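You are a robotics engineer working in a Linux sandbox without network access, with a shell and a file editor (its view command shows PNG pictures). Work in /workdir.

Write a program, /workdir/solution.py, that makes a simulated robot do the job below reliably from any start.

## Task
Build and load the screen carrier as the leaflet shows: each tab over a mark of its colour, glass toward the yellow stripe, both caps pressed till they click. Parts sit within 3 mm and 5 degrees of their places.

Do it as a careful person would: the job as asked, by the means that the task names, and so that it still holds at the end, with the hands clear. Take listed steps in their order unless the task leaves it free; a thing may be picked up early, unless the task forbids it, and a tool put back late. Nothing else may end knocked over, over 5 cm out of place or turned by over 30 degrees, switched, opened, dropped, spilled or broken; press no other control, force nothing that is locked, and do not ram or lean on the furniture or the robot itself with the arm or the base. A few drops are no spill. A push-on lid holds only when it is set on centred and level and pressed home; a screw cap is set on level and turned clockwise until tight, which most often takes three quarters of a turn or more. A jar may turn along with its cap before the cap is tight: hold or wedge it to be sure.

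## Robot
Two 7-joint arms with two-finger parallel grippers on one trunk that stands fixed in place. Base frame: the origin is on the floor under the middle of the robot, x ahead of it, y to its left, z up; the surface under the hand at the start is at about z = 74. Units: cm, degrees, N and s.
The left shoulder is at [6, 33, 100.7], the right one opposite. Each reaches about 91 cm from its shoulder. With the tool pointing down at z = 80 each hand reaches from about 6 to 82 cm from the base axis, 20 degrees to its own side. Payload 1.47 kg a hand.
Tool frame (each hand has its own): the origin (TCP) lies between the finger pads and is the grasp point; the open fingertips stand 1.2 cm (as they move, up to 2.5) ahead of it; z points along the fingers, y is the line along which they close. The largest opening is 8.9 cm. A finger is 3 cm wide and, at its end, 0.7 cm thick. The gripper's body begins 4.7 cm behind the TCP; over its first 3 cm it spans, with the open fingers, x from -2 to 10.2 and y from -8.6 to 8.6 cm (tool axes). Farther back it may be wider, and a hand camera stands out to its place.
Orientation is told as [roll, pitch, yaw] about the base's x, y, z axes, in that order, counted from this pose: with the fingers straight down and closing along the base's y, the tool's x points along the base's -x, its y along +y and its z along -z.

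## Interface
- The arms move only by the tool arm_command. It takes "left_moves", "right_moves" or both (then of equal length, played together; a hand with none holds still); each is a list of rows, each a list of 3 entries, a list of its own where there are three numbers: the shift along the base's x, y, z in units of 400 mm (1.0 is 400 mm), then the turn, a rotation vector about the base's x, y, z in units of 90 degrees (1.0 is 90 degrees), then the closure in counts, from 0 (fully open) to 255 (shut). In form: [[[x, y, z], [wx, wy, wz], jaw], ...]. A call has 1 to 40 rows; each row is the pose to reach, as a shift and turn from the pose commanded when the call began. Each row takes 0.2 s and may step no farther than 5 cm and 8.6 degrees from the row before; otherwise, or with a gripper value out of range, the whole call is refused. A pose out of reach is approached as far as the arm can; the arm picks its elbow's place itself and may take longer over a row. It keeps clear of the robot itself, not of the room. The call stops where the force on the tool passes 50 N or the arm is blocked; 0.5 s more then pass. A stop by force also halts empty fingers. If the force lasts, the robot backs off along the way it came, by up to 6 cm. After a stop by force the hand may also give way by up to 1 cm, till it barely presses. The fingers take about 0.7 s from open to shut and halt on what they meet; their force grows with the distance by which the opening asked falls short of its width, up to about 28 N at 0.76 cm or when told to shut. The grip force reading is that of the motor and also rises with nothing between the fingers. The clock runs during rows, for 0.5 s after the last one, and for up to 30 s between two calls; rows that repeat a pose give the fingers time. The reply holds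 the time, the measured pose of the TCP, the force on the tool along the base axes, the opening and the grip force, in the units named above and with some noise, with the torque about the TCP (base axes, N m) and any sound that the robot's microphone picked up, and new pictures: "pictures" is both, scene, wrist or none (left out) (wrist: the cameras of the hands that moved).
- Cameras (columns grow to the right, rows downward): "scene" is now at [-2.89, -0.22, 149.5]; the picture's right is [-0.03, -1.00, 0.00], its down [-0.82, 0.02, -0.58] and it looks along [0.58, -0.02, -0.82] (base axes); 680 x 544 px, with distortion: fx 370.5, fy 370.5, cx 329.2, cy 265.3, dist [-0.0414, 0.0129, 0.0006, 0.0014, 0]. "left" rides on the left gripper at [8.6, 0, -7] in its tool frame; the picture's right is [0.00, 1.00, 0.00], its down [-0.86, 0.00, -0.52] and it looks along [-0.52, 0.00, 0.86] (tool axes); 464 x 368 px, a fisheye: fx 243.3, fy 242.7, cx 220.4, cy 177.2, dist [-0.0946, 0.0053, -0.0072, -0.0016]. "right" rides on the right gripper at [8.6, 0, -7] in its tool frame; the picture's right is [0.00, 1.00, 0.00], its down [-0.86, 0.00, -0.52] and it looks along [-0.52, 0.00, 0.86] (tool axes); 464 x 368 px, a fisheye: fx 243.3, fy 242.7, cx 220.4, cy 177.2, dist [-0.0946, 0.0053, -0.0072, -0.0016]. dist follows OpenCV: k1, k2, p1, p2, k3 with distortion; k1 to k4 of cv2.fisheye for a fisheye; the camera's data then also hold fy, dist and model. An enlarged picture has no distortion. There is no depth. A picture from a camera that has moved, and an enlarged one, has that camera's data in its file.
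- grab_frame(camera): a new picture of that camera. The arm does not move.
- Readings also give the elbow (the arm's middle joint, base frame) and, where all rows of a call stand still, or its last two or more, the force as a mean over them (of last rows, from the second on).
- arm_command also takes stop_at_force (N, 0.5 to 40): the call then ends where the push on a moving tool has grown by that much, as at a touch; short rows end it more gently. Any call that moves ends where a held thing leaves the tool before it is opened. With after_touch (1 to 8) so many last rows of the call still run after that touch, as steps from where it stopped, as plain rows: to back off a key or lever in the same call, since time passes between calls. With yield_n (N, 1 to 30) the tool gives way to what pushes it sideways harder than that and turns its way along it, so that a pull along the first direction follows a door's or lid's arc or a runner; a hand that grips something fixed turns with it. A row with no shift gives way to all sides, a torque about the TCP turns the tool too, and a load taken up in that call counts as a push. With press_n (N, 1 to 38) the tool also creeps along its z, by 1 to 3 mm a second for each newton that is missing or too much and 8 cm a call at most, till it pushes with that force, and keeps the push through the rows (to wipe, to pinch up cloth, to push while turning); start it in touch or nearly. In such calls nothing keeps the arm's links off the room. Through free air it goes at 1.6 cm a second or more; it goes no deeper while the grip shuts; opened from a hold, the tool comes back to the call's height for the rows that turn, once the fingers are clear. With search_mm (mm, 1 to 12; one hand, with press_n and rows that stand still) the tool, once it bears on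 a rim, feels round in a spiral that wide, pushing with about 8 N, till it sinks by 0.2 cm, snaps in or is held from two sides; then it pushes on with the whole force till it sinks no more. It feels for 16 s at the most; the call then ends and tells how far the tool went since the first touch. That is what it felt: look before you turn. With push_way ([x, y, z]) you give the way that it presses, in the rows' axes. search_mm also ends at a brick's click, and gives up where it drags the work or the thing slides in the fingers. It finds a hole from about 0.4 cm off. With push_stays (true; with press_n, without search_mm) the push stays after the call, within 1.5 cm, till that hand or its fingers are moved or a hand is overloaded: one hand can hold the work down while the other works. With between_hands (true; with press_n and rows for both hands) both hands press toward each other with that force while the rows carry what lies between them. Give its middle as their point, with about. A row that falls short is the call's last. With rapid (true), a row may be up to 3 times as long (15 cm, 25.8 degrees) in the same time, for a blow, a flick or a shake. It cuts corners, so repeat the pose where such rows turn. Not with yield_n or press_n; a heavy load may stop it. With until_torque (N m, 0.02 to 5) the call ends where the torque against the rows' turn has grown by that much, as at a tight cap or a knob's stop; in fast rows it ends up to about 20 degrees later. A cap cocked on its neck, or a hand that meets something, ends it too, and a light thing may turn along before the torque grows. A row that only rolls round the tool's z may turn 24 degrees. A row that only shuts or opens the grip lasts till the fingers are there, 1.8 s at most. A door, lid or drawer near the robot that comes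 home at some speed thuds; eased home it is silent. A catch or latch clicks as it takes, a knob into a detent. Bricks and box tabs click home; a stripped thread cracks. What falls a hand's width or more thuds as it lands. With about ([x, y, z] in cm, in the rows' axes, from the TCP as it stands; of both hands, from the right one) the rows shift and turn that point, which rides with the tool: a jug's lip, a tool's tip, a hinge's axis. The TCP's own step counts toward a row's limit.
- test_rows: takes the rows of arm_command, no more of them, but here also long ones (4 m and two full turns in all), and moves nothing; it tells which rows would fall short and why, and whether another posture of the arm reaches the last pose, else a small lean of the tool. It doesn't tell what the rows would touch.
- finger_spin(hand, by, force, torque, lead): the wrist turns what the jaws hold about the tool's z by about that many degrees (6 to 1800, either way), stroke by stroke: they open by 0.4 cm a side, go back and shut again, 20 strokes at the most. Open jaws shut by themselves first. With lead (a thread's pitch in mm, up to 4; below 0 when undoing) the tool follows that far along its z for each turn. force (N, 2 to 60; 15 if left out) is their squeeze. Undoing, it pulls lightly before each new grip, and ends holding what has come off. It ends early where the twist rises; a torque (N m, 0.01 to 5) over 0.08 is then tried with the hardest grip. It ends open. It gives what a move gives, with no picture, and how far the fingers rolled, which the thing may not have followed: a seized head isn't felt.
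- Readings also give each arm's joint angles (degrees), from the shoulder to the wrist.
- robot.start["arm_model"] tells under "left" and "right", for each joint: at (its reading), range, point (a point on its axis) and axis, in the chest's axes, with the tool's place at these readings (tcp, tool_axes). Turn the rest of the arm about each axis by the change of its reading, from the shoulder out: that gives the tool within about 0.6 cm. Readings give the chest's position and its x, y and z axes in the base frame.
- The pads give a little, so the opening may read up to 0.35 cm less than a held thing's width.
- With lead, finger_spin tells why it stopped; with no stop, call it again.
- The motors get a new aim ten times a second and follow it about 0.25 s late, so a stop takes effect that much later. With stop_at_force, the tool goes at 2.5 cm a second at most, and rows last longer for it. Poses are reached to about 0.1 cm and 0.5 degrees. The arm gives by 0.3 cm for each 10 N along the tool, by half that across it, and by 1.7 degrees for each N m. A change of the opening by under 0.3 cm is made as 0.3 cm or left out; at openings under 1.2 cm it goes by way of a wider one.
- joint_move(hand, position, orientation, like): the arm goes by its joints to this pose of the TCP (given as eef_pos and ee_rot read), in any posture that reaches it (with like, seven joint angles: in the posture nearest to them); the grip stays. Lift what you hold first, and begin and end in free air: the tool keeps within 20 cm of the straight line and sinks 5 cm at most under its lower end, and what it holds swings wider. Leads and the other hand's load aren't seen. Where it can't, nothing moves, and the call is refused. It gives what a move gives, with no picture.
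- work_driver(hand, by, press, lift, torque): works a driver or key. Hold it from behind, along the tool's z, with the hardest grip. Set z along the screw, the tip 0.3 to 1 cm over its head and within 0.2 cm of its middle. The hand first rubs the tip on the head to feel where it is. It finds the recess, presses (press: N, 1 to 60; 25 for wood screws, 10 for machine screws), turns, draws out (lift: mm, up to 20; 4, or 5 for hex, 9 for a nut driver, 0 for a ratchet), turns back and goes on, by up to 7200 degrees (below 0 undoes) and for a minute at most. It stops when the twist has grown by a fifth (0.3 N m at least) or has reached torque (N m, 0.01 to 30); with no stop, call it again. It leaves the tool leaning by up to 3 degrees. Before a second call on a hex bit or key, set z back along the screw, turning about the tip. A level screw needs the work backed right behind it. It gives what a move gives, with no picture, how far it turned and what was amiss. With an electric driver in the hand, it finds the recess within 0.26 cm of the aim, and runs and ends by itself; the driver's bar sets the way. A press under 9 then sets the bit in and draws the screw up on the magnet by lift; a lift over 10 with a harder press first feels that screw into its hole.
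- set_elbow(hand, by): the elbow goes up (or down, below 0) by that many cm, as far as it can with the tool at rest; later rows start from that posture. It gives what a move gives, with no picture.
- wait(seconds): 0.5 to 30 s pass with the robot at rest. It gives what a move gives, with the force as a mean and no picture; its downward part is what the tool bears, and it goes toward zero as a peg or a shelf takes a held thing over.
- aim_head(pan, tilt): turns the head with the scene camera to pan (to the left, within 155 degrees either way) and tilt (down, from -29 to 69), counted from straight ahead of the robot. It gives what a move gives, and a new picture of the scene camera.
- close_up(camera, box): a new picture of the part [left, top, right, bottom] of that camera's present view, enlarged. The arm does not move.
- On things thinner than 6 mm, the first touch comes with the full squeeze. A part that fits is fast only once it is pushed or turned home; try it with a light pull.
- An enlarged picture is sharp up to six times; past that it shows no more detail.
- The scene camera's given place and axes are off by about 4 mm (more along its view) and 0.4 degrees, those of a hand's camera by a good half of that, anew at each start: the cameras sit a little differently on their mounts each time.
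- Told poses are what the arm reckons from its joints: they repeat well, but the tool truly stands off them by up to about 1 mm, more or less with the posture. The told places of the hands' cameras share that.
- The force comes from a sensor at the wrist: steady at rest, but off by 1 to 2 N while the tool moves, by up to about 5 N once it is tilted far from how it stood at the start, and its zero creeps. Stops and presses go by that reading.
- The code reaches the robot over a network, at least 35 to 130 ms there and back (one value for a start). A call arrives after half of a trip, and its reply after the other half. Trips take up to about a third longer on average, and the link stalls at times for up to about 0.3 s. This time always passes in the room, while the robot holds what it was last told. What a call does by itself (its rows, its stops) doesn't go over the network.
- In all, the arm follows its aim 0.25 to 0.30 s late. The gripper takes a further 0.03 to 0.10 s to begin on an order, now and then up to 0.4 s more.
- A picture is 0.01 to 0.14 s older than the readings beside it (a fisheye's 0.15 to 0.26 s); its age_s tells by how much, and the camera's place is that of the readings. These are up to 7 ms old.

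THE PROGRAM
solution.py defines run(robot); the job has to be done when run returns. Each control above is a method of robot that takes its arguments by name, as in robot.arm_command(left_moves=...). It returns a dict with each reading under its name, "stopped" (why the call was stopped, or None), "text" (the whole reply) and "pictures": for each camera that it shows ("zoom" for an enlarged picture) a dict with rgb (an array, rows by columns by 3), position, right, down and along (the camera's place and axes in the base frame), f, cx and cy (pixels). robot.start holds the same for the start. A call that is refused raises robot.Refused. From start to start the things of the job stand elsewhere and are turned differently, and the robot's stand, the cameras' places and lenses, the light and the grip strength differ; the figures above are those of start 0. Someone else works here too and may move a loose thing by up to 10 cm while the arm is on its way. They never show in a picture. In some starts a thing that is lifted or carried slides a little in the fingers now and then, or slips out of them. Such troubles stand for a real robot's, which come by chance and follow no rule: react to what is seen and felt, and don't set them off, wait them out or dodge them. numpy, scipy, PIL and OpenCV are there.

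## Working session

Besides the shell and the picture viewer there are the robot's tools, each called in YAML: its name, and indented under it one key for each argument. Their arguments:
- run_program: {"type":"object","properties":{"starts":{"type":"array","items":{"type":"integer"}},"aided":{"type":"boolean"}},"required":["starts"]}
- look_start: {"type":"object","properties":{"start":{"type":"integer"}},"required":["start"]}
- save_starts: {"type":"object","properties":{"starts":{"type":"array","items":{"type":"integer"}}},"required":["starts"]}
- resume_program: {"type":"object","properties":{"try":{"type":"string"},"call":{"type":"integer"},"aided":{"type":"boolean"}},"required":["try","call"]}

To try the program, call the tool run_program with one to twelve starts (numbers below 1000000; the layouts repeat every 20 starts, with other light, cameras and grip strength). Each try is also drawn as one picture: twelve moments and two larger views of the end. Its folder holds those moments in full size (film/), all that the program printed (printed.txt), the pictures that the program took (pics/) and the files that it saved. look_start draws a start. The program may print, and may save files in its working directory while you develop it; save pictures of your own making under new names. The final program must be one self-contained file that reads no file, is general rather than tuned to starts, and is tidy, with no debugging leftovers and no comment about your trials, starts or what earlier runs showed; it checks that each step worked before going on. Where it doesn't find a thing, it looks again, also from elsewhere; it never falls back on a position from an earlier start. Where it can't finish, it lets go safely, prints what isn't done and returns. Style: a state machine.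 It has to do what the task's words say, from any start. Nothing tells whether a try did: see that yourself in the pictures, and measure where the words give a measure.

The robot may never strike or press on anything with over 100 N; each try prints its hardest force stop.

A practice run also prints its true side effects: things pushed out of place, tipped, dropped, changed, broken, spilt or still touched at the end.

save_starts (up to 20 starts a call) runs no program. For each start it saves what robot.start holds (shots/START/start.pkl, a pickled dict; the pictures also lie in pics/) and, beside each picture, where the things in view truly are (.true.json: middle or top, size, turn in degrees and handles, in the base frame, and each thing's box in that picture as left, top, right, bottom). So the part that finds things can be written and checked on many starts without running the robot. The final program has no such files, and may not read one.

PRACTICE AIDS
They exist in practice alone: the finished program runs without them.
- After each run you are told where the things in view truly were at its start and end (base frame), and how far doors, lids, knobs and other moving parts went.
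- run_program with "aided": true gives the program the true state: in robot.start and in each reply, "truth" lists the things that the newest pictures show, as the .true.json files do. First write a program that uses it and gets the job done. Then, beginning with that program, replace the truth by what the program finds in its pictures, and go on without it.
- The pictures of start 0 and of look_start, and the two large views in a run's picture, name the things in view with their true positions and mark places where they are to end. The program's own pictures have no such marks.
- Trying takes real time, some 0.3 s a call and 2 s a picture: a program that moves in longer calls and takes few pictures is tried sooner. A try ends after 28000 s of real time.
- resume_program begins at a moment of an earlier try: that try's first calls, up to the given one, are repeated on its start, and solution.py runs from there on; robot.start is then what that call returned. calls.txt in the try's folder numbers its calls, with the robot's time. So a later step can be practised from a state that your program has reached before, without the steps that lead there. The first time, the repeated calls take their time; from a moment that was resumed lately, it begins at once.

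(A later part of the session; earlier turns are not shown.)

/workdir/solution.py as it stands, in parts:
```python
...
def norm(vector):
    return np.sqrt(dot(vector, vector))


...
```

run_program:
  starts: [3040,3041,3042,3043,3044,3045,3046,3047,3048,3049,3050,3051]

```text
start 3040: the program ran to its end; ended at 770 s after 404 calls; force stops 0; side effects: none; picture: runs/089_start3040/film.png
truly, at the start (base frame, cm): carrier base middle [49.6, -5.1, 74.8], turned -83.0 degrees; ribbed side panel middle [45.8, 22.3, 77.8], turned -87.0 degrees; notched cross rail middle [46.2, 15.0, 77.3], turned 3.0 degrees; ribbed side panel middle [46.0, 18.5, 77.8], turned -87.0 degrees; notched cross rail middle [46.4, 11.2, 77.3], turned 3.0 degrees; keeper bar middle [54.6, 35.8, 74.5], turned 98.0 degrees; green-tabbed screen middle [52.2, -28.6, 78.9], turned -91.0 degrees; green-tabbed screen middle [43.5, -28.5, 78.9], turned -91.0 degrees; green-tabbed screen middle [58.0, -28.6, 78.9], turned 89.0 degrees; purple-tabbed screen middle [40.6, -28.5, 79.0], turned -91.0 degrees; purple-tabbed screen middle [49.3, -28.6, 79.0], turned 89.0 degrees; red-tabbed screen middle [46.4, -28.5, 79.1], turned -91.0 degrees; red-tabbed screen middle [55.1, -28.6, 79.1], turned -91.0 degrees; locking cap middle [59.6, -42.6, 74.8], turned -136.0 degrees; locking cap middle [66.4, -28.7, 74.8], turned 134.0 degrees; slotted screen holder middle [49.3, -28.6, 75.1], turned -91.0 degrees
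truly, at the end (base frame, cm): carrier base middle [49.5, -5.1, 74.8], turned -83.0 degrees; ribbed side panel middle [50.5, -13.3, 77.9], turned 97.0 degrees; notched cross rail middle [58.8, -3.9, 82.6], turned 97.0 degrees; ribbed side panel middle [48.5, 3.2, 77.9], turned -83.0 degrees; notched cross rail middle [40.1, -6.2, 82.6], turned -83.0 degrees; keeper bar middle [49.5, -5.1, 83.7], turned 97.0 degrees; green-tabbed screen middle [44.7, -5.6, 79.9], turned -83.0 degrees; green-tabbed screen middle [42.3, -5.8, 79.9], turned -83.0 degrees; green-tabbed screen middle [47.0, -5.3, 79.9], turned -83.0 degrees; purple-tabbed screen middle [49.4, -5.0, 80.0], turned -83.0 degrees; purple-tabbed screen middle [51.8, -4.7, 80.0], turned -83.0 degrees; red-tabbed screen middle [54.2, -4.4, 80.1], turned -83.0 degrees; red-tabbed screen middle [56.6, -4.1, 80.1], turned -83.0 degrees; locking cap middle [58.8, -3.9, 85.1], turned -113.0 degrees; locking cap middle [40.1, -6.2, 85.1], turned 173.0 degrees; slotted screen holder middle [49.3, -28.6, 75.1], turned -91.0 degrees
The cross rail has slipped out of the fingers.
The keeper bar has slipped out of the fingers.
The carrier is built and loaded.

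start 3041: the program ran to its end; ended at 601 s after 317 calls; force stops 0; side effects: none; picture: runs/089_start3041/film.png
truly, at the start (base frame, cm): carrier base middle [58.9, -8.3, 74.8], turned -88.0 degrees; ribbed side panel middle [56.6, 21.9, 77.8], turned -86.0 degrees; notched cross rail middle [57.1, 14.7, 77.3], turned 4.0 degrees; ribbed side panel middle [56.8, 18.2, 77.8], turned -86.0 degrees; notched cross rail middle [57.3, 10.9, 77.3], turned 4.0 degrees; keeper bar middle [53.1, 35.7, 74.5], turned -102.0 degrees; green-tabbed screen middle [55.9, -30.9, 78.9], turned -87.0 degrees; green-tabbed screen middle [47.2, -31.4, 78.9], turned -87.0 degrees; green-tabbed screen middle [61.6, -30.5, 78.9], turned 93.0 degrees; purple-tabbed screen middle [44.3, -31.6, 79.0], turned -87.0 degrees; purple-tabbed screen middle [53.0, -31.1, 79.0], turned 93.0 degrees; red-tabbed screen middle [50.1, -31.2, 79.1], turned -87.0 degrees; red-tabbed screen middle [58.8, -30.7, 79.1], turned -87.0 degrees; locking cap middle [41.1, -48.4, 74.8], turned 167.0 degrees; locking cap middle [56.8, -44.7, 74.8], turned -163.0 degrees; slotted screen holder middle [53.0, -31.1, 75.1], turned -87.0 degrees
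truly, at the end (base frame, cm): carrier base middle [58.9, -8.3, 74.8], turned -88.0 degrees; ribbed side panel middle [59.3, -16.7, 77.9], turned 92.0 degrees; notched cross rail middle [49.6, -8.7, 82.6], turned -88.0 degrees; ribbed side panel middle [58.6, 0.0, 77.9], turned -88.0 degrees; notched cross rail middle [68.3, -7.9, 82.6], turned 92.0 degrees; keeper bar middle [59.0, -8.4, 83.7], turned 93.0 degrees; green-tabbed screen middle [54.1, -8.6, 79.9], turned -88.0 degrees; green-tabbed screen middle [56.6, -8.5, 79.9], turned -88.0 degrees; green-tabbed screen middle [51.7, -8.7, 79.9], turned -88.0 degrees; purple-tabbed screen middle [61.4, -8.3, 80.0], turned -88.0 degrees; purple-tabbed screen middle [59.0, -8.4, 80.0], turned -88.0 degrees; red-tabbed screen middle [63.7, -8.2, 80.1], turned -88.0 degrees; red-tabbed screen middle [66.1, -8.1, 80.1], turned -88.0 degrees; locking cap middle [49.6, -8.7, 85.1], turned -161.0 degrees; locking cap middle [68.3, -7.9, 85.1], turned -146.0 degrees; slotted screen holder middle [53.0, -31.1, 75.1], turned -87.0 degrees
The carrier is built and loaded.

start 3042: the program ran to its end; ended at 593 s after 318 calls; force stops 0; side effects: none; picture: runs/089_start3042/film.png
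truly, at the start (base frame, cm): carrier base middle [58.1, 4.1, 74.8], turned 91.0 degrees; ribbed side panel middle [64.3, 36.2, 77.8], turned -92.0 degrees; notched cross rail middle [64.1, 29.0, 77.3], turned -2.0 degrees; ribbed side panel middle [64.2, 32.4, 77.8], turned -92.0 degrees; notched cross rail middle [64.0, 25.2, 77.3], turned -2.0 degrees; keeper bar middle [74.9, 54.3, 74.5], turned -49.0 degrees; green-tabbed screen middle [62.7, -18.0, 78.9], turned -91.0 degrees; green-tabbed screen middle [54.0, -17.8, 78.9], turned -91.0 degrees; green-tabbed screen middle [68.5, -18.2, 78.9], turned 89.0 degrees; purple-tabbed screen middle [51.1, -17.8, 79.0], turned -91.0 degrees; purple-tabbed screen middle [59.8, -18.0, 79.0], turned 89.0 degrees; red-tabbed screen middle [56.9, -17.9, 79.1], turned -91.0 degrees; red-tabbed screen middle [65.6, -18.1, 79.1], turned -91.0 degrees; locking cap middle [48.0, -32.6, 74.8], turned -67.0 degrees; locking cap middle [77.2, -17.8, 74.8], turned 41.0 degrees; slotted screen holder middle [59.8, -18.0, 75.1], turned -91.0 degrees
truly, at the end (base frame, cm): carrier base middle [58.1, 4.0, 74.8], turned 91.0 degrees; ribbed side panel middle [58.3, -4.3, 77.9], turned 91.0 degrees; notched cross rail middle [48.8, 3.9, 82.6], turned -89.0 degrees; ribbed side panel middle [58.1, 12.4, 77.9], turned -89.0 degrees; notched cross rail middle [67.6, 4.2, 82.6], turned -89.0 degrees; keeper bar middle [58.3, 4.1, 83.7], turned -89.0 degrees; green-tabbed screen middle [63.0, 4.1, 79.9], turned 91.0 degrees; green-tabbed screen middle [60.6, 4.1, 79.9], turned 91.0 degrees; green-tabbed screen middle [65.4, 4.2, 79.9], turned 91.0 degrees; purple-tabbed screen middle [55.8, 4.0, 80.0], turned 91.0 degrees; purple-tabbed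 screen middle [58.2, 4.1, 80.0], turned 91.0 degrees; red-tabbed screen middle [53.5, 4.0, 80.1], turned 91.0 degrees; red-tabbed screen middle [51.0, 3.9, 80.1], turned 91.0 degrees; locking cap middle [48.8, 3.9, 85.1], turned -123.0 degrees; locking cap middle [67.6, 4.2, 85.1], turned 86.0 degrees
The carrier is built and loaded.

start 3043: the program ran to its end; ended at 625 s after 321 calls; force stops 0; side effects: none; picture: runs/089_start3043/film.png
truly, at the start (base frame, cm): carrier base middle [58.3, -10.0, 74.8], turned -90.0 degrees; ribbed side panel middle [57.7, 16.5, 77.8], turned -95.0 degrees; notched cross rail middle [57.1, 9.2, 77.3], turned -5.0 degrees; ribbed side panel middle [57.4, 12.7, 77.8], turned -95.0 degrees; notched cross rail middle [56.8, 5.4, 77.3], turned -5.0 degrees; keeper bar middle [69.8, 27.5, 74.5], turned 110.0 degrees; green-tabbed screen middle [63.3, -31.3, 78.9], turned -89.0 degrees; green-tabbed screen middle [54.6, -31.4, 78.9], turned -89.0 degrees; green-tabbed screen middle [69.1, -31.2, 78.9], turned 91.0 degrees; purple-tabbed screen middle [51.7, -31.4, 79.0], turned -89.0 degrees; purple-tabbed screen middle [60.4, -31.3, 79.0], turned 91.0 degrees; red-tabbed screen middle [57.5, -31.4, 79.1], turned -89.0 degrees; red-tabbed screen middle [66.2, -31.2, 79.1], turned -89.0 degrees; locking cap middle [73.0, -44.5, 74.8], turned -30.0 degrees; locking cap middle [44.6, -40.3, 74.8], turned 100.0 degrees; slotted screen holder middle [60.4, -31.3, 75.1], turned -89.0 degrees
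truly, at the end (base frame, cm): carrier base middle [58.3, -10.0, 74.8], turned -90.0 degrees; ribbed side panel middle [58.3, -1.6, 77.9], turned -90.0 degrees; notched cross rail middle [67.8, -9.9, 82.6], turned -90.0 degrees; ribbed side panel middle [58.4, -18.3, 77.9], turned 90.0 degrees; notched cross rail middle [49.0, -10.0, 82.6], turned 90.0 degrees; keeper bar middle [58.4, -10.0, 83.7], turned -89.0 degrees; green-tabbed screen middle [53.6, -9.9, 79.9], turned -90.0 degrees; green-tabbed screen middle [56.0, -9.9, 79.9], turned -90.0 degrees; green-tabbed screen middle [51.2, -9.9, 79.9], turned -90.0 degrees; purple-tabbed screen middle [60.8, -9.9, 80.0], turned -90.0 degrees; purple-tabbed screen middle [58.4, -9.9, 80.0], turned -90.0 degrees; red-tabbed screen middle [63.2, -9.9, 80.1], turned -90.0 degrees; red-tabbed screen middle [65.6, -9.9, 80.1], turned -90.0 degrees; locking cap middle [67.8, -9.9, 85.1], turned -30.0 degrees; locking cap middle [49.0, -10.0, 85.1], turned -65.0 degrees; slotted screen holder middle [60.4, -31.3, 75.1], turned -89.0 degrees
The carrier is built and loaded.

start 3044: the program ran to its end; ended at 593 s after 314 calls; force stops 0; side effects: none; picture: runs/089_start3044/film.png
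truly, at the start (base frame, cm): carrier base middle [56.5, -5.2, 74.8], turned -75.0 degrees; ribbed side panel middle [62.9, 25.6, 77.8], turned -93.0 degrees; notched cross rail middle [62.6, 18.3, 77.3], turned -3.0 degrees; ribbed side panel middle [62.7, 21.8, 77.8], turned -93.0 degrees; notched cross rail middle [62.4, 14.5, 77.3], turned -3.0 degrees; keeper bar middle [60.9, 41.3, 74.5], turned -97.0 degrees; green-tabbed screen middle [64.0, -32.8, 78.9], turned -85.0 degrees; green-tabbed screen middle [55.4, -33.6, 78.9], turned -85.0 degrees; green-tabbed screen middle [69.8, -32.3, 78.9], turned 95.0 degrees; purple-tabbed screen middle [52.5, -33.8, 79.0], turned -85.0 degrees; purple-tabbed screen middle [61.2, -33.1, 79.0], turned 95.0 degrees; red-tabbed screen middle [58.3, -33.3, 79.1], turned -85.0 degrees; red-tabbed screen middle [66.9, -32.5, 79.1], turned -85.0 degrees; locking cap middle [40.6, -45.7, 74.8], turned 116.0 degrees; locking cap middle [39.8, -26.5, 74.8], turned 18.0 degrees; slotted screen holder middle [61.2, -33.1, 75.1], turned -85.0 degrees
truly, at the end (base frame, cm): carrier base middle [56.5, -5.2, 74.8], turned -75.0 degrees; ribbed side panel middle [54.3, 2.8, 77.9], turned -75.0 degrees; notched cross rail middle [65.5, -2.8, 82.6], turned 105.0 degrees; ribbed side panel middle [58.6, -13.3, 77.9], turned 105.0 degrees; notched cross rail middle [47.4, -7.8, 82.6], turned -75.0 degrees; keeper bar middle [56.4, -5.2, 83.7], turned 105.0 degrees; green-tabbed screen middle [51.8, -6.6, 79.9], turned -75.0 degrees; green-tabbed screen middle [54.2, -6.0, 79.9], turned -75.0 degrees; green-tabbed screen middle [49.4, -7.2, 79.9], turned -75.0 degrees; purple-tabbed screen middle [58.7, -4.7, 80.0], turned -75.0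 degrees; purple-tabbed screen middle [56.5, -5.3, 80.0], turned -75.0 degrees; red-tabbed screen middle [61.0, -4.1, 80.1], turned -75.0 degrees; red-tabbed screen middle [63.4, -3.5, 80.1], turned -75.0 degrees; locking cap middle [47.4, -7.8, 85.1], turned 149.0 degrees; locking cap middle [65.5, -2.8, 85.1], turned 33.0 degrees; slotted screen holder middle [61.1, -33.1, 75.1], turned -85.0 degrees
The carrier is built and loaded.

start 3045: the program ran to its end; ended at 612 s after 321 calls; force stops 0; side effects: none; picture: runs/089_start3045/film.png
truly, at the start (base frame, cm): carrier base middle [58.6, -1.2, 74.8], turned -103.0 degrees; ribbed side panel middle [57.5, 27.3, 77.8], turned -85.0 degrees; notched cross rail middle [58.2, 20.1, 77.3], turned 5.0 degrees; ribbed side panel middle [57.9, 23.5, 77.8], turned -85.0 degrees; notched cross rail middle [58.5, 16.3, 77.3], turned 5.0 degrees; keeper bar middle [54.9, 36.2, 74.5], turned 97.0 degrees; green-tabbed screen middle [64.8, -28.7, 78.9], turned -97.0 degrees; green-tabbed screen middle [56.1, -27.7, 78.9], turned -97.0 degrees; green-tabbed screen middle [70.5, -29.4, 78.9], turned 83.0 degrees; purple-tabbed screen middle [53.3, -27.3, 79.0], turned -97.0 degrees; purple-tabbed screen middle [61.9, -28.4, 79.0], turned 83.0 degrees; red-tabbed screen middle [59.0, -28.0, 79.1], turned -97.0 degrees; red-tabbed screen middle [67.7, -29.1, 79.1], turned -97.0 degrees; locking cap middle [47.1, -22.4, 74.8], turned 23.0 degrees; locking cap middle [46.5, -30.8, 74.8], turned -77.0 degrees; slotted panel holder middle [58.0, 22.0, 74.7], turned -85.0 degrees
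truly, at the end (base frame, cm): carrier base middle [58.6, -1.2, 74.8], turned -103.0 degrees; ribbed side panel middle [60.5, 6.9, 77.9], turned -103.0 degrees; notched cross rail middle [49.5, 0.8, 82.6], turned 77.0 degrees; ribbed side panel middle [56.8, -9.4, 77.9], turned 77.0 degrees; notched cross rail middle [67.9, -3.2, 82.6], turned 77.0 degrees; keeper bar middle [58.7, -1.2, 83.7], turned 78.0 degrees; green-tabbed screen middle [54.0, -0.1, 79.9], turned -103.0 degrees; green-tabbed screen middle [56.4, -0.6, 79.9], turned -103.0 degrees; green-tabbed screen middle [51.6, 0.4, 79.9], turned -103.0 degrees; purple-tabbed screen middle [61.1, -1.7, 80.0], turned -103.0 degrees; purple-tabbed screen middle [58.6, -1.1, 80.0], turned -103.0 degrees; red-tabbed screen middle [63.4, -2.2, 80.1], turned -103.0 degrees; red-tabbed screen middle [65.7, -2.7, 80.1], turned -103.0 degrees; locking cap middle [67.9, -3.2, 85.1], turned -47.0 degrees; locking cap middle [49.5, 0.8, 85.1], turned 122.0 degrees
The carrier is built and loaded.

start 3046: the program ran to its end; ended at 592 s after 307 calls; force stops 0; side effects: none; picture: runs/089_start3046/film.png
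truly, at the start (base frame, cm): carrier base middle [55.2, -6.8, 74.8], turned 102.0 degrees; ribbed side panel middle [49.7, 21.3, 77.8], turned -88.0 degrees; notched cross rail middle [50.0, 14.0, 77.3], turned 2.0 degrees; ribbed side panel middle [49.9, 17.5, 77.8], turned -88.0 degrees; notched cross rail middle [50.2, 10.2, 77.3], turned 2.0 degrees; keeper bar middle [55.3, 35.5, 74.5], turned 68.0 degrees; green-tabbed screen middle [62.7, -33.4, 78.9], turned -88.0 degrees; green-tabbed screen middle [54.0, -33.7, 78.9], turned -88.0 degrees; green-tabbed screen middle [68.5, -33.2, 78.9], turned 92.0 degrees; purple-tabbed screen middle [51.1, -33.8, 79.0], turned -88.0 degrees; purple-tabbed screen middle [59.8, -33.5, 79.0], turned 92.0 degrees; red-tabbed screen middle [56.9, -33.6, 79.1], turned -88.0 degrees; red-tabbed screen middle [65.6, -33.3, 79.1], turned -88.0 degrees; locking cap middle [53.8, -57.7, 74.8], turned -48.0 degrees; locking cap middle [45.2, -27.6, 74.8], turned 120.0 degrees; slotted panel holder middle [49.9, 15.9, 74.7], turned -88.0 degrees
truly, at the end (base frame, cm): carrier base middle [55.2, -6.8, 74.8], turned 102.0 degrees; ribbed side panel middle [53.5, 1.4, 77.9], turned -78.0 degrees; notched cross rail middle [64.4, -4.7, 82.6], turned 102.0 degrees; ribbed side panel middle [57.0, -14.9, 77.9], turned 102.0 degrees; notched cross rail middle [46.0, -8.7, 82.6], turned -78.0 degrees; keeper bar middle [55.3, -6.6, 83.7], turned 102.0 degrees; green-tabbed screen middle [60.0, -5.7, 79.9], turned 102.0 degrees; green-tabbed screen middle [57.6, -6.2, 79.9], turned 102.0 degrees; green-tabbed screen middle [62.3, -5.1, 79.9], turned 102.0 degrees; purple-tabbed screen middle [52.9, -7.2, 80.0], turned 102.0 degrees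; purple-tabbed screen middle [55.3, -6.7, 80.0], turned 102.0 degrees; red-tabbed screen middle [50.6, -7.7, 80.1], turned 102.0 degrees; red-tabbed screen middle [48.3, -8.2, 80.1], turned 102.0 degrees; locking cap middle [46.0, -8.7, 85.1], turned 118.0 degrees; locking cap middle [64.4, -4.7, 85.1], turned 148.0 degrees; slotted screen holder middle [59.8, -33.5, 75.1], turned -88.0 degrees
The carrier is built and loaded.

start 3047: the program ran to its end; ended at 616 s after 328 calls; force stops 0; side effects: none; picture: runs/089_start3047/film.png
truly, at the start (base frame, cm): carrier base middle [60.4, 9.3, 74.8], turned -2.0 degrees; ribbed side panel middle [62.9, 37.5, 77.8], turned -81.0 degrees; notched cross rail middle [64.1, 30.4, 77.3], turned 9.0 degrees; ribbed side panel middle [63.6, 33.8, 77.8], turned -81.0 degrees; notched cross rail middle [64.8, 26.6, 77.3], turned 9.0 degrees; keeper bar middle [73.9, 52.0, 74.5], turned 61.0 degrees; green-tabbed screen middle [72.6, -14.6, 78.9], turned -91.0 degrees; green-tabbed screen middle [63.9, -14.4, 78.9], turned -91.0 degrees; green-tabbed screen middle [78.4, -14.7, 78.9], turned 89.0 degrees; purple-tabbed screen middle [61.0, -14.4, 79.0], turned -91.0 degrees; purple-tabbed screen middle [69.7, -14.6, 79.0], turned 89.0 degrees; red-tabbed screen middle [66.8, -14.5, 79.1], turned -91.0 degrees; red-tabbed screen middle [75.5, -14.7, 79.1], turned -91.0 degrees; locking cap middle [80.3, -28.7, 74.8], turned -55.0 degrees; slotted screen holder middle [69.7, -14.6, 75.1], turned -91.0 degrees
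truly, at the end (base frame, cm): carrier base middle [60.4, 9.2, 74.8], turned -2.0 degrees; ribbed side panel middle [52.1, 9.5, 77.9], turned -2.0 degrees; notched cross rail middle [60.7, 18.7, 82.6], turned -2.0 degrees; ribbed side panel middle [68.8, 9.0, 77.9], turned 178.0 degrees; notched cross rail middle [60.1, -0.1, 82.6], turned -2.0 degrees; keeper bar middle [60.5, 9.2, 83.7], turned 178.0 degrees; green-tabbed screen middle [60.4, 4.5, 79.9], turned -2.0 degrees; green-tabbed screen middle [60.4, 6.8, 79.9], turned -2.0 degrees; green-tabbed screen middle [60.3, 2.0, 79.9], turned -2.0 degrees; purple-tabbed screen middle [60.6, 11.6, 80.0], turned -2.0 degrees; purple-tabbed screen middle [60.5, 9.3, 80.0], turned -2.0 degrees; red-tabbed screen middle [60.7, 16.5, 80.1], turned -2.0 degrees; red-tabbed screen middle [60.7, 14.1, 80.1], turned -2.0 degrees; locking cap middle [60.1, -0.1, 85.1], turned 172.0 degrees; locking cap middle [60.7, 18.7, 85.1], turned 3.0 degrees
The carrier is built and loaded.

start 3048: the program ran to its end; ended at 640 s after 362 calls; force stops 0; side effects: none; picture: runs/089_start3048/film.png
truly, at the start (base frame, cm): carrier base middle [67.1, 1.0, 74.8], turned -99.0 degrees; ribbed side panel middle [65.3, 30.8, 77.8], turned -105.0 degrees; notched cross rail middle [63.5, 23.8, 77.3], turned -15.0 degrees; ribbed side panel middle [64.4, 27.1, 77.8], turned -105.0 degrees; notched cross rail middle [62.5, 20.1, 77.3], turned -15.0 degrees; keeper bar middle [67.8, 45.4, 74.5], turned 67.0 degrees; green-tabbed screen middle [69.6, -23.1, 78.9], turned -84.0 degrees; green-tabbed screen middle [60.9, -24.0, 78.9], turned -84.0 degrees; green-tabbed screen middle [75.3, -22.5, 78.9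], turned 96.0 degrees; purple-tabbed screen middle [58.0, -24.3, 79.0], turned -84.0 degrees; purple-tabbed screen middle [66.7, -23.4, 79.0], turned 96.0 degrees; red-tabbed screen middle [63.8, -23.7, 79.1], turned -84.0 degrees; red-tabbed screen middle [72.4, -22.8, 79.1], turned -84.0 degrees; locking cap middle [61.4, -41.6, 74.8], turned 20.0 degrees; locking cap middle [50.4, -22.6, 74.8], turned -123.0 degrees; slotted screen holder middle [66.7, -23.4, 75.1], turned -84.0 degrees
truly, at the end (base frame, cm): carrier base middle [58.7, 2.4, 74.8], turned -97.0 degrees; ribbed side panel middle [59.8, 10.7, 77.9], turned -97.0 degrees; notched cross rail middle [49.5, 3.5, 82.6], turned 83.0 degrees; ribbed side panel middle [57.8, -5.9, 77.9], turned 83.0 degrees; notched cross rail middle [68.2, 1.2, 82.6], turned 83.0 degrees; keeper bar middle [58.9, 2.3, 83.7], turned 83.0 degrees; green-tabbed screen middle [54.1, 3.0, 79.9], turned -97.0 degrees; green-tabbed screen middle [56.5, 2.8, 79.9], turned -97.0 degrees; green-tabbed screen middle [51.7, 3.3, 79.9], turned -97.0 degrees; purple-tabbed screen middle [61.2, 2.2, 80.0], turned -97.0 degrees; purple-tabbed screen middle [58.8, 2.5, 80.0], turned -97.0 degrees; red-tabbed screen middle [63.6, 1.9, 80.1], turned -97.0 degrees; red-tabbed screen middle [65.9, 1.6, 80.1], turned -97.0 degrees; locking cap middle [68.2, 1.2, 85.1], turned 105.0 degrees; locking cap middle [49.5, 3.5, 85.1], turned 80.0 degrees
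The carrier is built and loaded.

start 3049: the program ran to its end; ended at 655 s after 343 calls; force stops 0; side effects: none; picture: runs/089_start3049/film.png
truly, at the start (base frame, cm): carrier base middle [59.2, 5.0, 74.8], turned -91.0 degrees; ribbed side panel middle [62.1, 31.1, 77.8], turned -95.0 degrees; notched cross rail middle [61.5, 23.8, 77.3], turned -5.0 degrees; ribbed side panel middle [61.8, 27.3, 77.8], turned -95.0 degrees; notched cross rail middle [61.2, 20.0, 77.3], turned -5.0 degrees; keeper bar middle [68.7, 49.9, 74.5], turned -31.0 degrees; green-tabbed screen middle [61.7, -20.7, 78.9], turned -104.0 degrees; green-tabbed screen middle [53.2, -18.6, 78.9], turned -104.0 degrees; green-tabbed screen middle [67.3, -22.1, 78.9], turned 76.0 degrees; purple-tabbed screen middle [50.4, -17.9, 79.0], turned -104.0 degrees; purple-tabbed screen middle [58.9, -20.0, 79.0], turned 76.0 degrees; red-tabbed screen middle [56.1, -19.3, 79.1], turned -104.0 degrees; red-tabbed screen middle [64.5, -21.4, 79.1], turned -104.0 degrees; locking cap middle [72.5, -36.8, 74.8], turned -57.0 degrees; locking cap middle [52.8, -36.5, 74.8], turned 26.0 degrees; slotted screen holder middle [58.9, -20.0, 75.1], turned -104.0 degrees
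truly, at the end (base frame, cm): carrier base middle [59.2, 5.0, 74.8], turned -91.0 degrees; ribbed side panel middle [59.4, 13.3, 77.9], turned -91.0 degrees; notched cross rail middle [68.7, 4.9, 82.6], turned 89.0 degrees; ribbed side panel middle [59.2, -3.3, 77.9], turned 89.0 degrees; notched cross rail middle [49.9, 5.1, 82.6], turned 89.0 degrees; keeper bar middle [59.3, 5.0, 83.7], turned -90.0 degrees; green-tabbed screen middle [54.5, 5.1, 79.9], turned -91.0 degrees; green-tabbed screen middle [56.8, 5.1, 79.9], turned -91.0 degrees; green-tabbed screen middle [52.1, 5.1, 79.9], turned -91.0 degrees; purple-tabbed screen middle [61.7, 5.0, 80.0], turned -91.0 degrees; purple-tabbed screen middle [59.3, 5.0, 80.0], turned -91.0 degrees; red-tabbed screen middle [64.1, 5.0, 80.1], turned -91.0 degrees; red-tabbed screen middle [66.5, 4.9, 80.1], turned -91.0 degrees; locking cap middle [49.9, 5.1, 85.1], turned -47.0 degrees; locking cap middle [68.7, 4.9, 85.1], turned 130.0 degrees
The carrier is built and loaded.

start 3050: the program ran to its end; ended at 844 s after 427 calls; force stops 0; side effects: none; picture: runs/089_start3050/film.png
truly, at the start (base frame, cm): carrier base middle [68.7, 2.7, 74.8], turned -83.0 degrees; ribbed side panel middle [70.4, 29.5, 77.8], turned -91.0 degrees; notched cross rail middle [70.2, 22.2, 77.3], turned -1.0 degrees; ribbed side panel middle [70.3, 25.7, 77.8], turned -91.0 degrees; notched cross rail middle [70.2, 18.4, 77.3], turned -1.0 degrees; keeper bar middle [64.6, 41.9, 74.5], turned 95.0 degrees; green-tabbed screen middle [73.8, -22.2, 78.9], turned -82.0 degrees; green-tabbed screen middle [65.2, -23.4, 78.9], turned -82.0 degrees; green-tabbed screen middle [79.6, -21.4, 78.9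], turned 98.0 degrees; purple-tabbed screen middle [62.3, -23.8, 79.0], turned -82.0 degrees; purple-tabbed screen middle [70.9, -22.6, 79.0], turned 98.0 degrees; red-tabbed screen middle [68.1, -23.0, 79.1], turned -82.0 degrees; red-tabbed screen middle [76.7, -21.8, 79.1], turned -82.0 degrees; locking cap middle [53.1, -20.0, 74.8], turned -131.0 degrees; locking cap middle [64.2, -45.6, 74.8], turned 26.0 degrees; slotted screen holder middle [70.9, -22.6, 75.1], turned -82.0 degrees
truly, at the end (base frame, cm): carrier base middle [58.9, 1.7, 74.8], turned -81.0 degrees; ribbed side panel middle [57.6, 9.9, 77.9], turned -81.0 degrees; notched cross rail middle [49.5, 0.2, 82.6], turned 99.0 degrees; ribbed side panel middle [60.1, -6.6, 77.9], turned 99.0 degrees; notched cross rail middle [68.1, 3.1, 82.6], turned 99.0 degrees; keeper bar middle [58.8, 1.6, 83.7], turned -81.0 degrees; green-tabbed screen middle [54.1, 0.9, 79.9], turned -81.0 degrees; green-tabbed screen middle [56.5, 1.3, 79.9], turned -81.0 degrees; green-tabbed screen middle [51.7, 0.5, 79.9], turned -81.0 degrees; purple-tabbed screen middle [61.2, 2.0, 80.0], turned -81.0 degrees; purple-tabbed screen middle [58.8, 1.6, 80.0], turned -81.0 degrees; red-tabbed screen middle [63.6, 2.3, 80.1], turned -81.0 degrees; red-tabbed screen middle [65.9, 2.7, 80.1], turned -81.0 degrees; locking cap middle [68.1, 3.1, 85.1], turned 100.0 degrees; locking cap middle [49.5, 0.2, 85.1], turned 63.0 degrees
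The green screen has slipped out of the fingers.
The green screen has slipped out of the fingers.
The carrier is built and loaded.

start 3051: the program ran to its end; ended at 708 s after 387 calls; force stops 0; side effects: none; picture: runs/089_start3051/film.png
truly, at the start (base frame, cm): carrier base middle [65.8, -4.4, 74.8], turned -74.0 degrees; ribbed side panel middle [68.8, 23.6, 77.8], turned -88.0 degrees; notched cross rail middle [69.0, 16.3, 77.3], turned 2.0 degrees; ribbed side panel middle [68.9, 19.8, 77.8], turned -88.0 degrees; notched cross rail middle [69.2, 12.5, 77.3], turned 2.0 degrees; keeper bar middle [60.3, 41.5, 74.5], turned -137.0 degrees; green-tabbed screen middle [73.9, -30.1, 78.9], turned -92.0 degrees; green-tabbed screen middle [65.2, -29.8, 78.9], turned -92.0 degrees; green-tabbed screen middle [79.7, -30.4, 78.9], turned 88.0 degrees; purple-tabbed screen middle [62.3, -29.7, 79.0], turned -92.0 degrees; purple-tabbed screen middle [71.0, -30.0, 79.0], turned 88.0 degrees; red-tabbed screen middle [68.1, -29.9, 79.1], turned -92.0 degrees; red-tabbed screen middle [76.8, -30.3, 79.1], turned -92.0 degrees; locking cap middle [73.4, -45.0, 74.8], turned -8.0 degrees; locking cap middle [56.5, -32.9, 74.8], turned 32.0 degrees
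truly, at the end (base frame, cm): carrier base middle [59.5, -5.9, 74.8], turned -73.0 degrees; ribbed side panel middle [57.1, 2.1, 77.9], turned -73.0 degrees; notched cross rail middle [68.5, -3.1, 82.6], turned -73.0 degrees; ribbed side panel middle [62.0, -13.8, 77.9], turned 107.0 degrees; notched cross rail middle [50.5, -8.7, 82.6], turned -73.0 degrees; keeper bar middle [59.5, -5.8, 83.7], turned -73.0 degrees; green-tabbed screen middle [54.9, -7.2, 79.9], turned -73.0 degrees; green-tabbed screen middle [57.2, -6.5, 79.9], turned -73.0 degrees; green-tabbed screen middle [52.6, -8.0, 79.9], turned -73.0 degrees; purple-tabbed screen middle [61.8, -5.2, 80.0], turned -73.0 degrees; purple-tabbed screen middle [59.5, -5.9, 80.0], turned -73.0 degrees; red-tabbed screen middle [64.1, -4.4, 80.1], turned -73.0 degrees; red-tabbed screen middle [66.3, -3.7, 80.1], turned -73.0 degrees; locking cap middle [68.5, -3.1, 85.1], turned 22.0 degrees; locking cap middle [50.5, -8.7, 85.1], turned -74.0 degrees
The keeper bar has slipped out of the fingers.
The carrier is built and loaded.
```

View /workdir/runs/089_start3050/film.png

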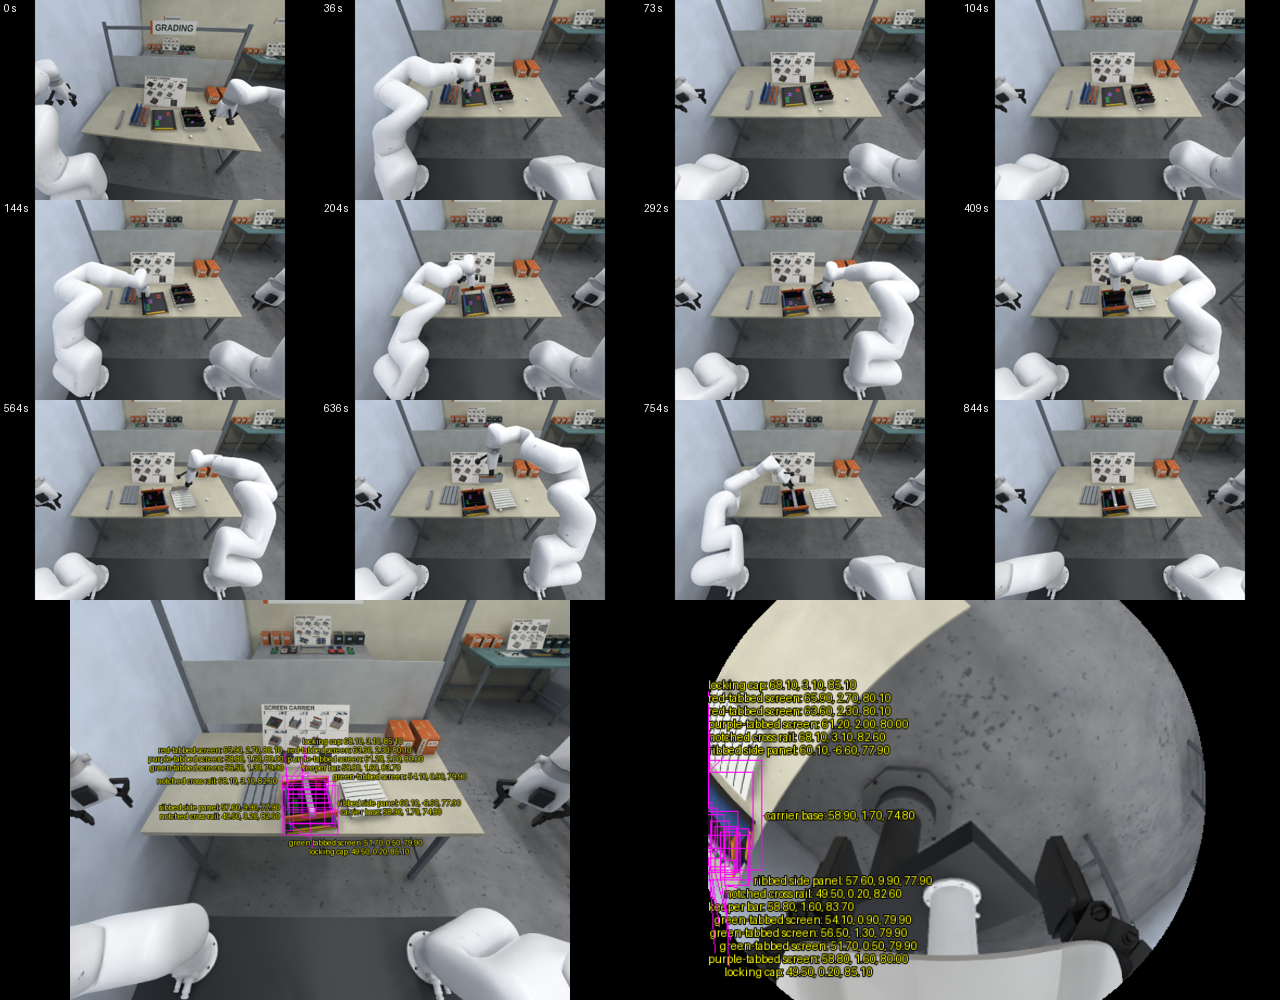

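```bash
cd /workdir && python dev/signs.py 089 | sed 's/| looks round at pictures [^|]*//' | cut -c1-230; ls runs/089_start3050/film | head -20; ls runs/089_start3050/pics | tail -6; sed -n '/^def leaflet\|^def steps\|The parts in the leaflet/,+12p' solution.py | head -30; grep -n "^SLOTS\|^PANEL_\|^RAIL_\|^PIN" solution.py
```

```text
089_start3040 in-hand looks at ['228.2', '236.2', '270.3', '278.4', '655.7', '663.8'] | The cross rail has slipped out of the fingers. / The keeper bar has slipped out of the fingers. / The carrier is built and loaded.
089_start3041 in-hand looks at [] | The carrier is built and loaded.
089_start3042 in-hand looks at [] | The carrier is built and loaded.
089_start3043 in-hand looks at [] | The carrier is built and loaded.
089_start3044 in-hand looks at [] | The carrier is built and loaded.
089_start3045 in-hand looks at [] | The carrier is built and loaded.
089_start3046 in-hand looks at [] | The carrier is built and loaded.
089_start3047 in-hand looks at [] | The carrier is built and loaded.
089_start3048 in-hand looks at [] | The carrier is built and loaded.
089_start3049 in-hand looks at [] | The carrier is built and loaded.
089_start3050 in-hand looks at ['627.3', '635.6'] | The green screen has slipped out of the fingers. / The green screen has slipped out of the fingers. / The carrier is built and loaded.
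089_start3051 in-hand looks at ['160.4', '168.4', '579.4', '587.3'] | The keeper bar has slipped out of the fingers. / The carrier is built and loaded.
00_0s.png
01_36s.png
02_73s.png
03_104s.png
04_144s.png
05_204s.png
06_292s.png
07_409s.png
08_564s.png
09_636s.png
10_754s.png
11_844s.png
457_right.json
457_right.png
466_right.json
466_right.png
474_right.json
474_right.png
def leaflet_kind():
    """The leaflet's board, told by the two large drawings at its foot. It leans back."""
    paper = (-18.0, -14.2, -5.8, -2.0, 2.0, 5.0, 15.5, 18.0)
    patches = [patch("dark", 2.0, 0.0, (-12.5, -11.0, -9.0, -7.5, 9.0, 10.5), (2.2, 4.0, 6.0)),
               patch("dark", -2.0, 0.0, paper, (2.2, 4.0, 6.0)),
               patch("table", -2.0, 0.0, paper, (0.6, 4.0, 6.0)),
               patch("table", 1.0, 0.0, paper, -1.5)]
    patches = [(tint, weight, carry(LEAFLET_LEAN, points).round(2)) for tint, weight, points in patches]
    return Kind("leaflet", (0.0, 42.0, 0.0), 0.0, patches, np.zeros((0, 16)),
                [("any", *box(6.5, 0, 0, 33.0, 10.0, 42.0))], [box(5.0, 0, 0, 33.0, 10.0, 42.0)])


def obstacle_kind(name, *blocks):
def leaflet_steps():
    """The parts in the leaflet's order, each with its pose in the finished carrier."""
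    return ([Part(PANEL, frame(0, 8.35, 7.13, 180)), Part(PANEL, frame(0, -8.35, 7.13))]
            + [Part(RAIL, frame(u, 0, 9.3, 90)) for u in (PIN_SPACING, -PIN_SPACING)]
            + [Part(SCREENS[colour], frame(u, 0, 9.0, 90))
               for u, colour in zip(SLOTS[::-1], SLOT_COLOURS[::-1])]
            + [Part(BAR, frame(0, 0, 10.3))]
            + [Part(CAP, frame(u, 0, 12.0)) for u in (PIN_SPACING, -PIN_SPACING)])


# ---------------------------------------------------------------- arms

SHOULDERS = {"left": np.array([6.0, 33.0, 100.7]), "right": np.array([6.0, -33.0, 100.7])}
def steps(way, pace):
    return [pose for start, end in zip(way, way[1:]) for pose in glide(start, end, pace)]


585:SLOTS = np.linspace(-7.2, 7.2, 7)
590:PIN_SPACING = 9.4
```

```bash
cd /workdir && cat > dev/measure089.py <<'E'
import numpy as np
# order: base, panel, rail, panel, rail, bar, g, g, g, p, p, r, r, cap, cap ; x y turn
D = {
3040:"49.5 -5.1 -83;50.5 -13.3 97;58.8 -3.9 97;48.5 3.2 -83;40.1 -6.2 -83;49.5 -5.1 97;44.7 -5.6 -83;42.3 -5.8 -83;47.0 -5.3 -83;49.4 -5.0 -83;51.8 -4.7 -83;54.2 -4.4 -83;56.6 -4.1 -83;58.8 -3.9 0;40.1 -6.2 0",
3041:"58.9 -8.3 -88;59.3 -16.7 92;49.6 -8.7 -88;58.6 0.0 -88;68.3 -7.9 92;59.0 -8.4 93;54.1 -8.6 -88;56.6 -8.5 -88;51.7 -8.7 -88;61.4 -8.3 -88;59.0 -8.4 -88;63.7 -8.2 -88;66.1 -8.1 -88;49.6 -8.7 0;68.3 -7.9 0",
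3042:"58.1 4.0 91;58.3 -4.3 91;48.8 3.9 -89;58.1 12.4 -89;67.6 4.2 -89;58.3 4.1 -89;63.0 4.1 91;60.6 4.1 91;65.4 4.2 91;55.8 4.0 91;58.2 4.1 91;53.5 4.0 91;51.0 3.9 91;48.8 3.9 0;67.6 4.2 0",
3043:"58.3 -10.0 -90;58.3 -1.6 -90;67.8 -9.9 -90;58.4 -18.3 90;49.0 -10.0 90;58.4 -10.0 -89;53.6 -9.9 -90;56.0 -9.9 -90;51.2 -9.9 -90;60.8 -9.9 -90;58.4 -9.9 -90;63.2 -9.9 -90;65.6 -9.9 -90;67.8 -9.9 0;49.0 -10.0 0",
3044:"56.5 -5.2 -75;54.3 2.8 -75;65.5 -2.8 105;58.6 -13.3 105;47.4 -7.8 -75;56.4 -5.2 105;51.8 -6.6 -75;54.2 -6.0 -75;49.4 -7.2 -75;58.7 -4.7 -75;56.5 -5.3 -75;61.0 -4.1 -75;63.4 -3.5 -75;47.4 -7.8 0;65.5 -2.8 0",
3045:"58.6 -1.2 -103;60.5 6.9 -103;49.5 0.8 77;56.8 -9.4 77;67.9 -3.2 77;58.7 -1.2 78;54.0 -0.1 -103;56.4 -0.6 -103;51.6 0.4 -103;61.1 -1.7 -103;58.6 -1.1 -103;63.4 -2.2 -103;65.7 -2.7 -103;67.9 -3.2 0;49.5 0.8 0",
3046:"55.2 -6.8 102;53.5 1.4 -78;64.4 -4.7 102;57.0 -14.9 102;46.0 -8.7 -78;55.3 -6.6 102;60.0 -5.7 102;57.6 -6.2 102;62.3 -5.1 102;52.9 -7.2 102;55.3 -6.7 102;50.6 -7.7 102;48.3 -8.2 102;46.0 -8.7 0;64.4 -4.7 0",
3047:"60.4 9.2 -2;52.1 9.5 -2;60.7 18.7 -2;68.8 9.0 178;60.1 -0.1 -2;60.5 9.2 178;60.4 4.5 -2;60.4 6.8 -2;60.3 2.0 -2;60.6 11.6 -2;60.5 9.3 -2;60.7 16.5 -2;60.7 14.1 -2;60.1 -0.1 0;60.7 18.7 0",
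3048:"58.7 2.4 -97;59.8 10.7 -97;49.5 3.5 83;57.8 -5.9 83;68.2 1.2 83;58.9 2.3 83;54.1 3.0 -97;56.5 2.8 -97;51.7 3.3 -97;61.2 2.2 -97;58.8 2.5 -97;63.6 1.9 -97;65.9 1.6 -97;68.2 1.2 0;49.5 3.5 0",
3049:"59.2 5.0 -91;59.4 13.3 -91;68.7 4.9 89;59.2 -3.3 89;49.9 5.1 89;59.3 5.0 -90;54.5 5.1 -91;56.8 5.1 -91;52.1 5.1 -91;61.7 5.0 -91;59.3 5.0 -91;64.1 5.0 -91;66.5 4.9 -91;49.9 5.1 0;68.7 4.9 0",
3050:"58.9 1.7 -81;57.6 9.9 -81;49.5 0.2 99;60.1 -6.6 99;68.1 3.1 99;58.8 1.6 -81;54.1 0.9 -81;56.5 1.3 -81;51.7 0.5 -81;61.2 2.0 -81;58.8 1.6 -81;63.6 2.3 -81;65.9 2.7 -81;68.1 3.1 0;49.5 0.2 0",
3051:"59.5 -5.9 -73;57.1 2.1 -73;68.5 -3.1 -73;62.0 -13.8 107;50.5 -8.7 -73;59.5 -5.8 -73;54.9 -7.2 -73;57.2 -6.5 -73;52.6 -8.0 -73;61.8 -5.2 -73;59.5 -5.9 -73;64.1 -4.4 -73;66.3 -3.7 -73;68.5 -3.1 0;50.5 -8.7 0"}
names = "panel rail panel rail bar g g g p p r r cap cap".split()
places = {"panel":[(8.35,0),(-8.35,0)],"rail":[(0,9.4),(0,-9.4)],"cap":[(0,9.4),(0,-9.4)],"bar":[(0,0)],
          "g":[(0,-7.2),(0,-4.8),(0,-2.4)],"p":[(0,0),(0,2.4)],"r":[(0,4.8),(0,7.2)]}
for s, t in D.items():
    a = np.array([[float(v) for v in r.split()] for r in t.split(";")]); b = a[0]; th = np.radians(b[2])
    R = np.array([[np.cos(th), np.sin(th)], [-np.sin(th), np.cos(th)]])
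    off = [min(np.linalg.norm(R @ (r[:2]-b[:2]) - p) for p in np.array(places[n])) for n, r in zip(names, a[1:])]
    turn = [abs((r[2]-b[2]+180) % 360-180) if n in "gpr" else abs((r[2]-b[2]+90) % 180-90) for n, r in zip(names, a[1:]) if n != "cap"]
    print(s, f"worst {10*max(off):.1f} mm ({names[int(np.argmax(off))]}), {max(turn):.0f} deg")
E
python dev/measure089.py; cp solution.py backup/solution_final_e.py; cmp solution.py runs/089_start3050/solution.py && echo same
```

```text
3040 worst 1.9 mm (g), 0 deg
3041 worst 1.5 mm (g), 1 deg
3042 worst 2.2 mm (bar), 0 deg
3043 worst 1.4 mm (g), 1 deg
3044 worst 2.0 mm (g), 0 deg
3045 worst 1.8 mm (rail), 1 deg
3046 worst 2.2 mm (bar), 0 deg
3047 worst 1.9 mm (g), 0 deg
3048 worst 2.2 mm (bar), 0 deg
3049 worst 1.5 mm (panel), 1 deg
3050 worst 1.7 mm (r), 0 deg
3051 worst 1.3 mm (r), 0 deg
same
```

```bash
cd /workdir && awk '$2>105 && $2<190 {printf "%s:%s:%s  ", $1,$2,$4}' runs/089_start3051/calls.txt; echo; ls runs/089_start3051/pics | grep png | sed -n 20,48p | tr '\n' ' '; cat dev/pic.py | head -30
```

```text
51:105.8:arm_command  52:107.4:arm_command  53:108.5:arm_command  54:112.3:arm_command  55:114.1:arm_command  56:114.3:grab_frame  57:115.5:arm_command  58:118.3:arm_command  59:119.0:arm_command  60:119.8:arm_command  61:120.6:arm_command  62:121.4:arm_command  63:122.2:arm_command  64:122.9:arm_command  65:123.7:arm_command  66:124.5:arm_command  67:125.3:arm_command  68:126.0:arm_command  69:126.8:arm_command  70:127.6:arm_command  71:128.4:arm_command  72:129.2:arm_command  73:129.9:arm_command  74:130.9:arm_command  75:132.1:arm_command  76:133.7:arm_command  77:135.1:arm_command  78:135.1:grab_frame  79:138.4:arm_command  80:138.4:grab_frame  81:140.5:arm_command  82:141.9:arm_command  83:144.3:arm_command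  84:145.6:arm_command  85:146.8:arm_command  86:153.4:arm_command  87:155.2:arm_command  88:155.2:grab_frame  89:159.3:arm_command  90:160.4:aim_head  91:160.4:close_up  92:165.7:arm_command  93:167.3:arm_command  94:168.4:aim_head  95:168.4:close_up  96:175.2:arm_command  97:179.0:arm_command  98:180.8:arm_command  99:180.8:grab_frame  100:181.9:arm_command  101:182.7:arm_command  102:185.5:arm_command  103:186.5:arm_command  104:188.1:arm_command  105:189.4:arm_command  106:189.5:grab_frame  
042_scene.png 043_zoom.png 044_zoom.png 045_zoom.png 048_right.png 061_left.png 071_left.png 097_left.png 099_left.png 109_left.png 111_scene.png 112_zoom.png 115_scene.png 116_zoom.png 121_left.png 129_left.png 131_left.png 141_left.png 148_left.png 150_left.png 159_left.png 166_left.png 170_right.png 179_right.png 187_right.png 189_right.png 200_right.png 207_right.png 211_right.png # pic.py RUN call,call,.. [cols] [size]: pictures by call number
import sys,glob; sys.path.insert(0,'/workdir/dev')
from PIL import Image, ImageDraw
def rundir(r): return sorted(glob.glob(f'/workdir/runs/{r}*'))[0]
def picfile(run,call):
    calls=[int(l.split()[0]) for l in open(rundir(run)+'/calls.txt') if l.split()[-1] in ('grab_frame','close_up','aim_head')]
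    fs=[f for f in sorted(glob.glob(f"{rundir(run)}/pics/*.png"),key=lambda f:int(f.split('/')[-1].split('_')[0])) if '/000_' not in f]
    return fs[calls.index(call)]
if __name__=='__main__':
    cols=int(sys.argv[3]) if len(sys.argv)>3 else 2; sz=int(sys.argv[4]) if len(sys.argv)>4 else 640
    items=[(x.split(':')[0],int(x.split(':')[1])) if ':' in x else (sys.argv[1],int(x)) for x in sys.argv[2].split(',')]
    ims=[Image.open(picfile(*x)).convert('RGB') for x in items]
    hh=max(int(sz*i.height/max(i.width,i.height)) for i in ims)
    W=Image.new('RGB',(cols*sz,((len(ims)+cols-1)//cols)*hh))
    for k,(x,im) in enumerate(zip(items,ims)):
        s=sz/max(im.size); im=im.resize((int(im.width*s),int(im.height*s)),Image.LANCZOS)
        ImageDraw.Draw(im).text((3,3),str(x[1]),fill=(255,255,0)); W.paste(im,((k%cols)*sz,(k//cols)*hh))
    W.save('/workdir/view/a.png')
```

```bash
cd /workdir && python dev/pic.py 089_start3051 56,88,91,99 2 500
```

```text
(no output)
```

View /workdir/view/a.png

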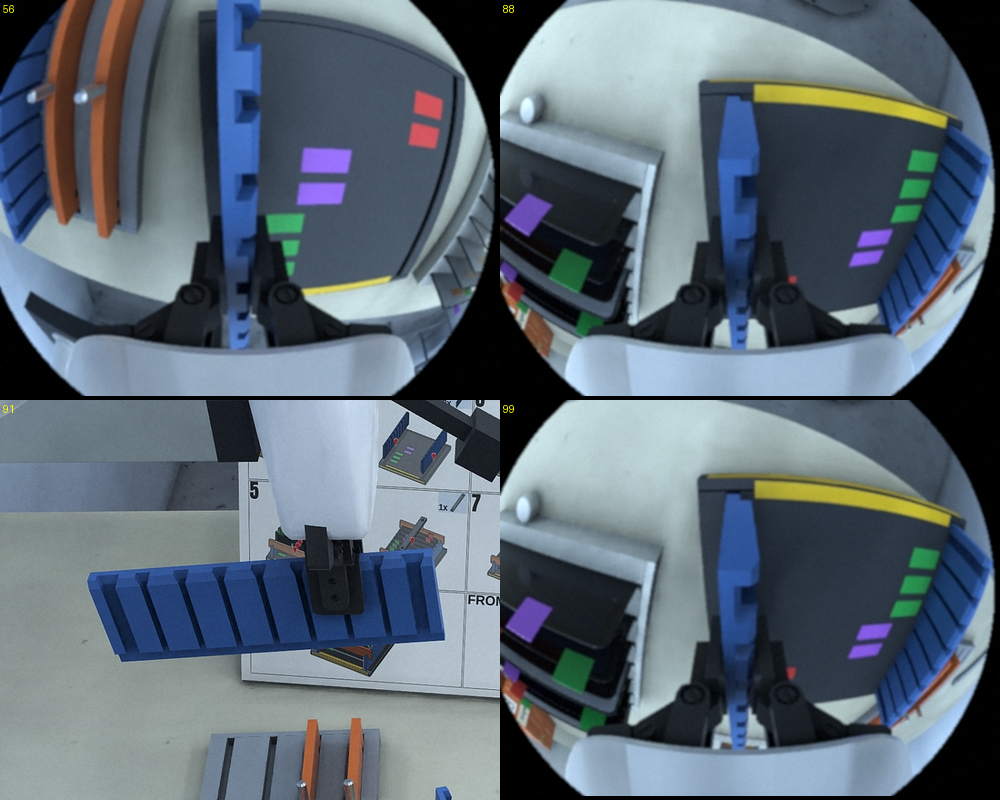

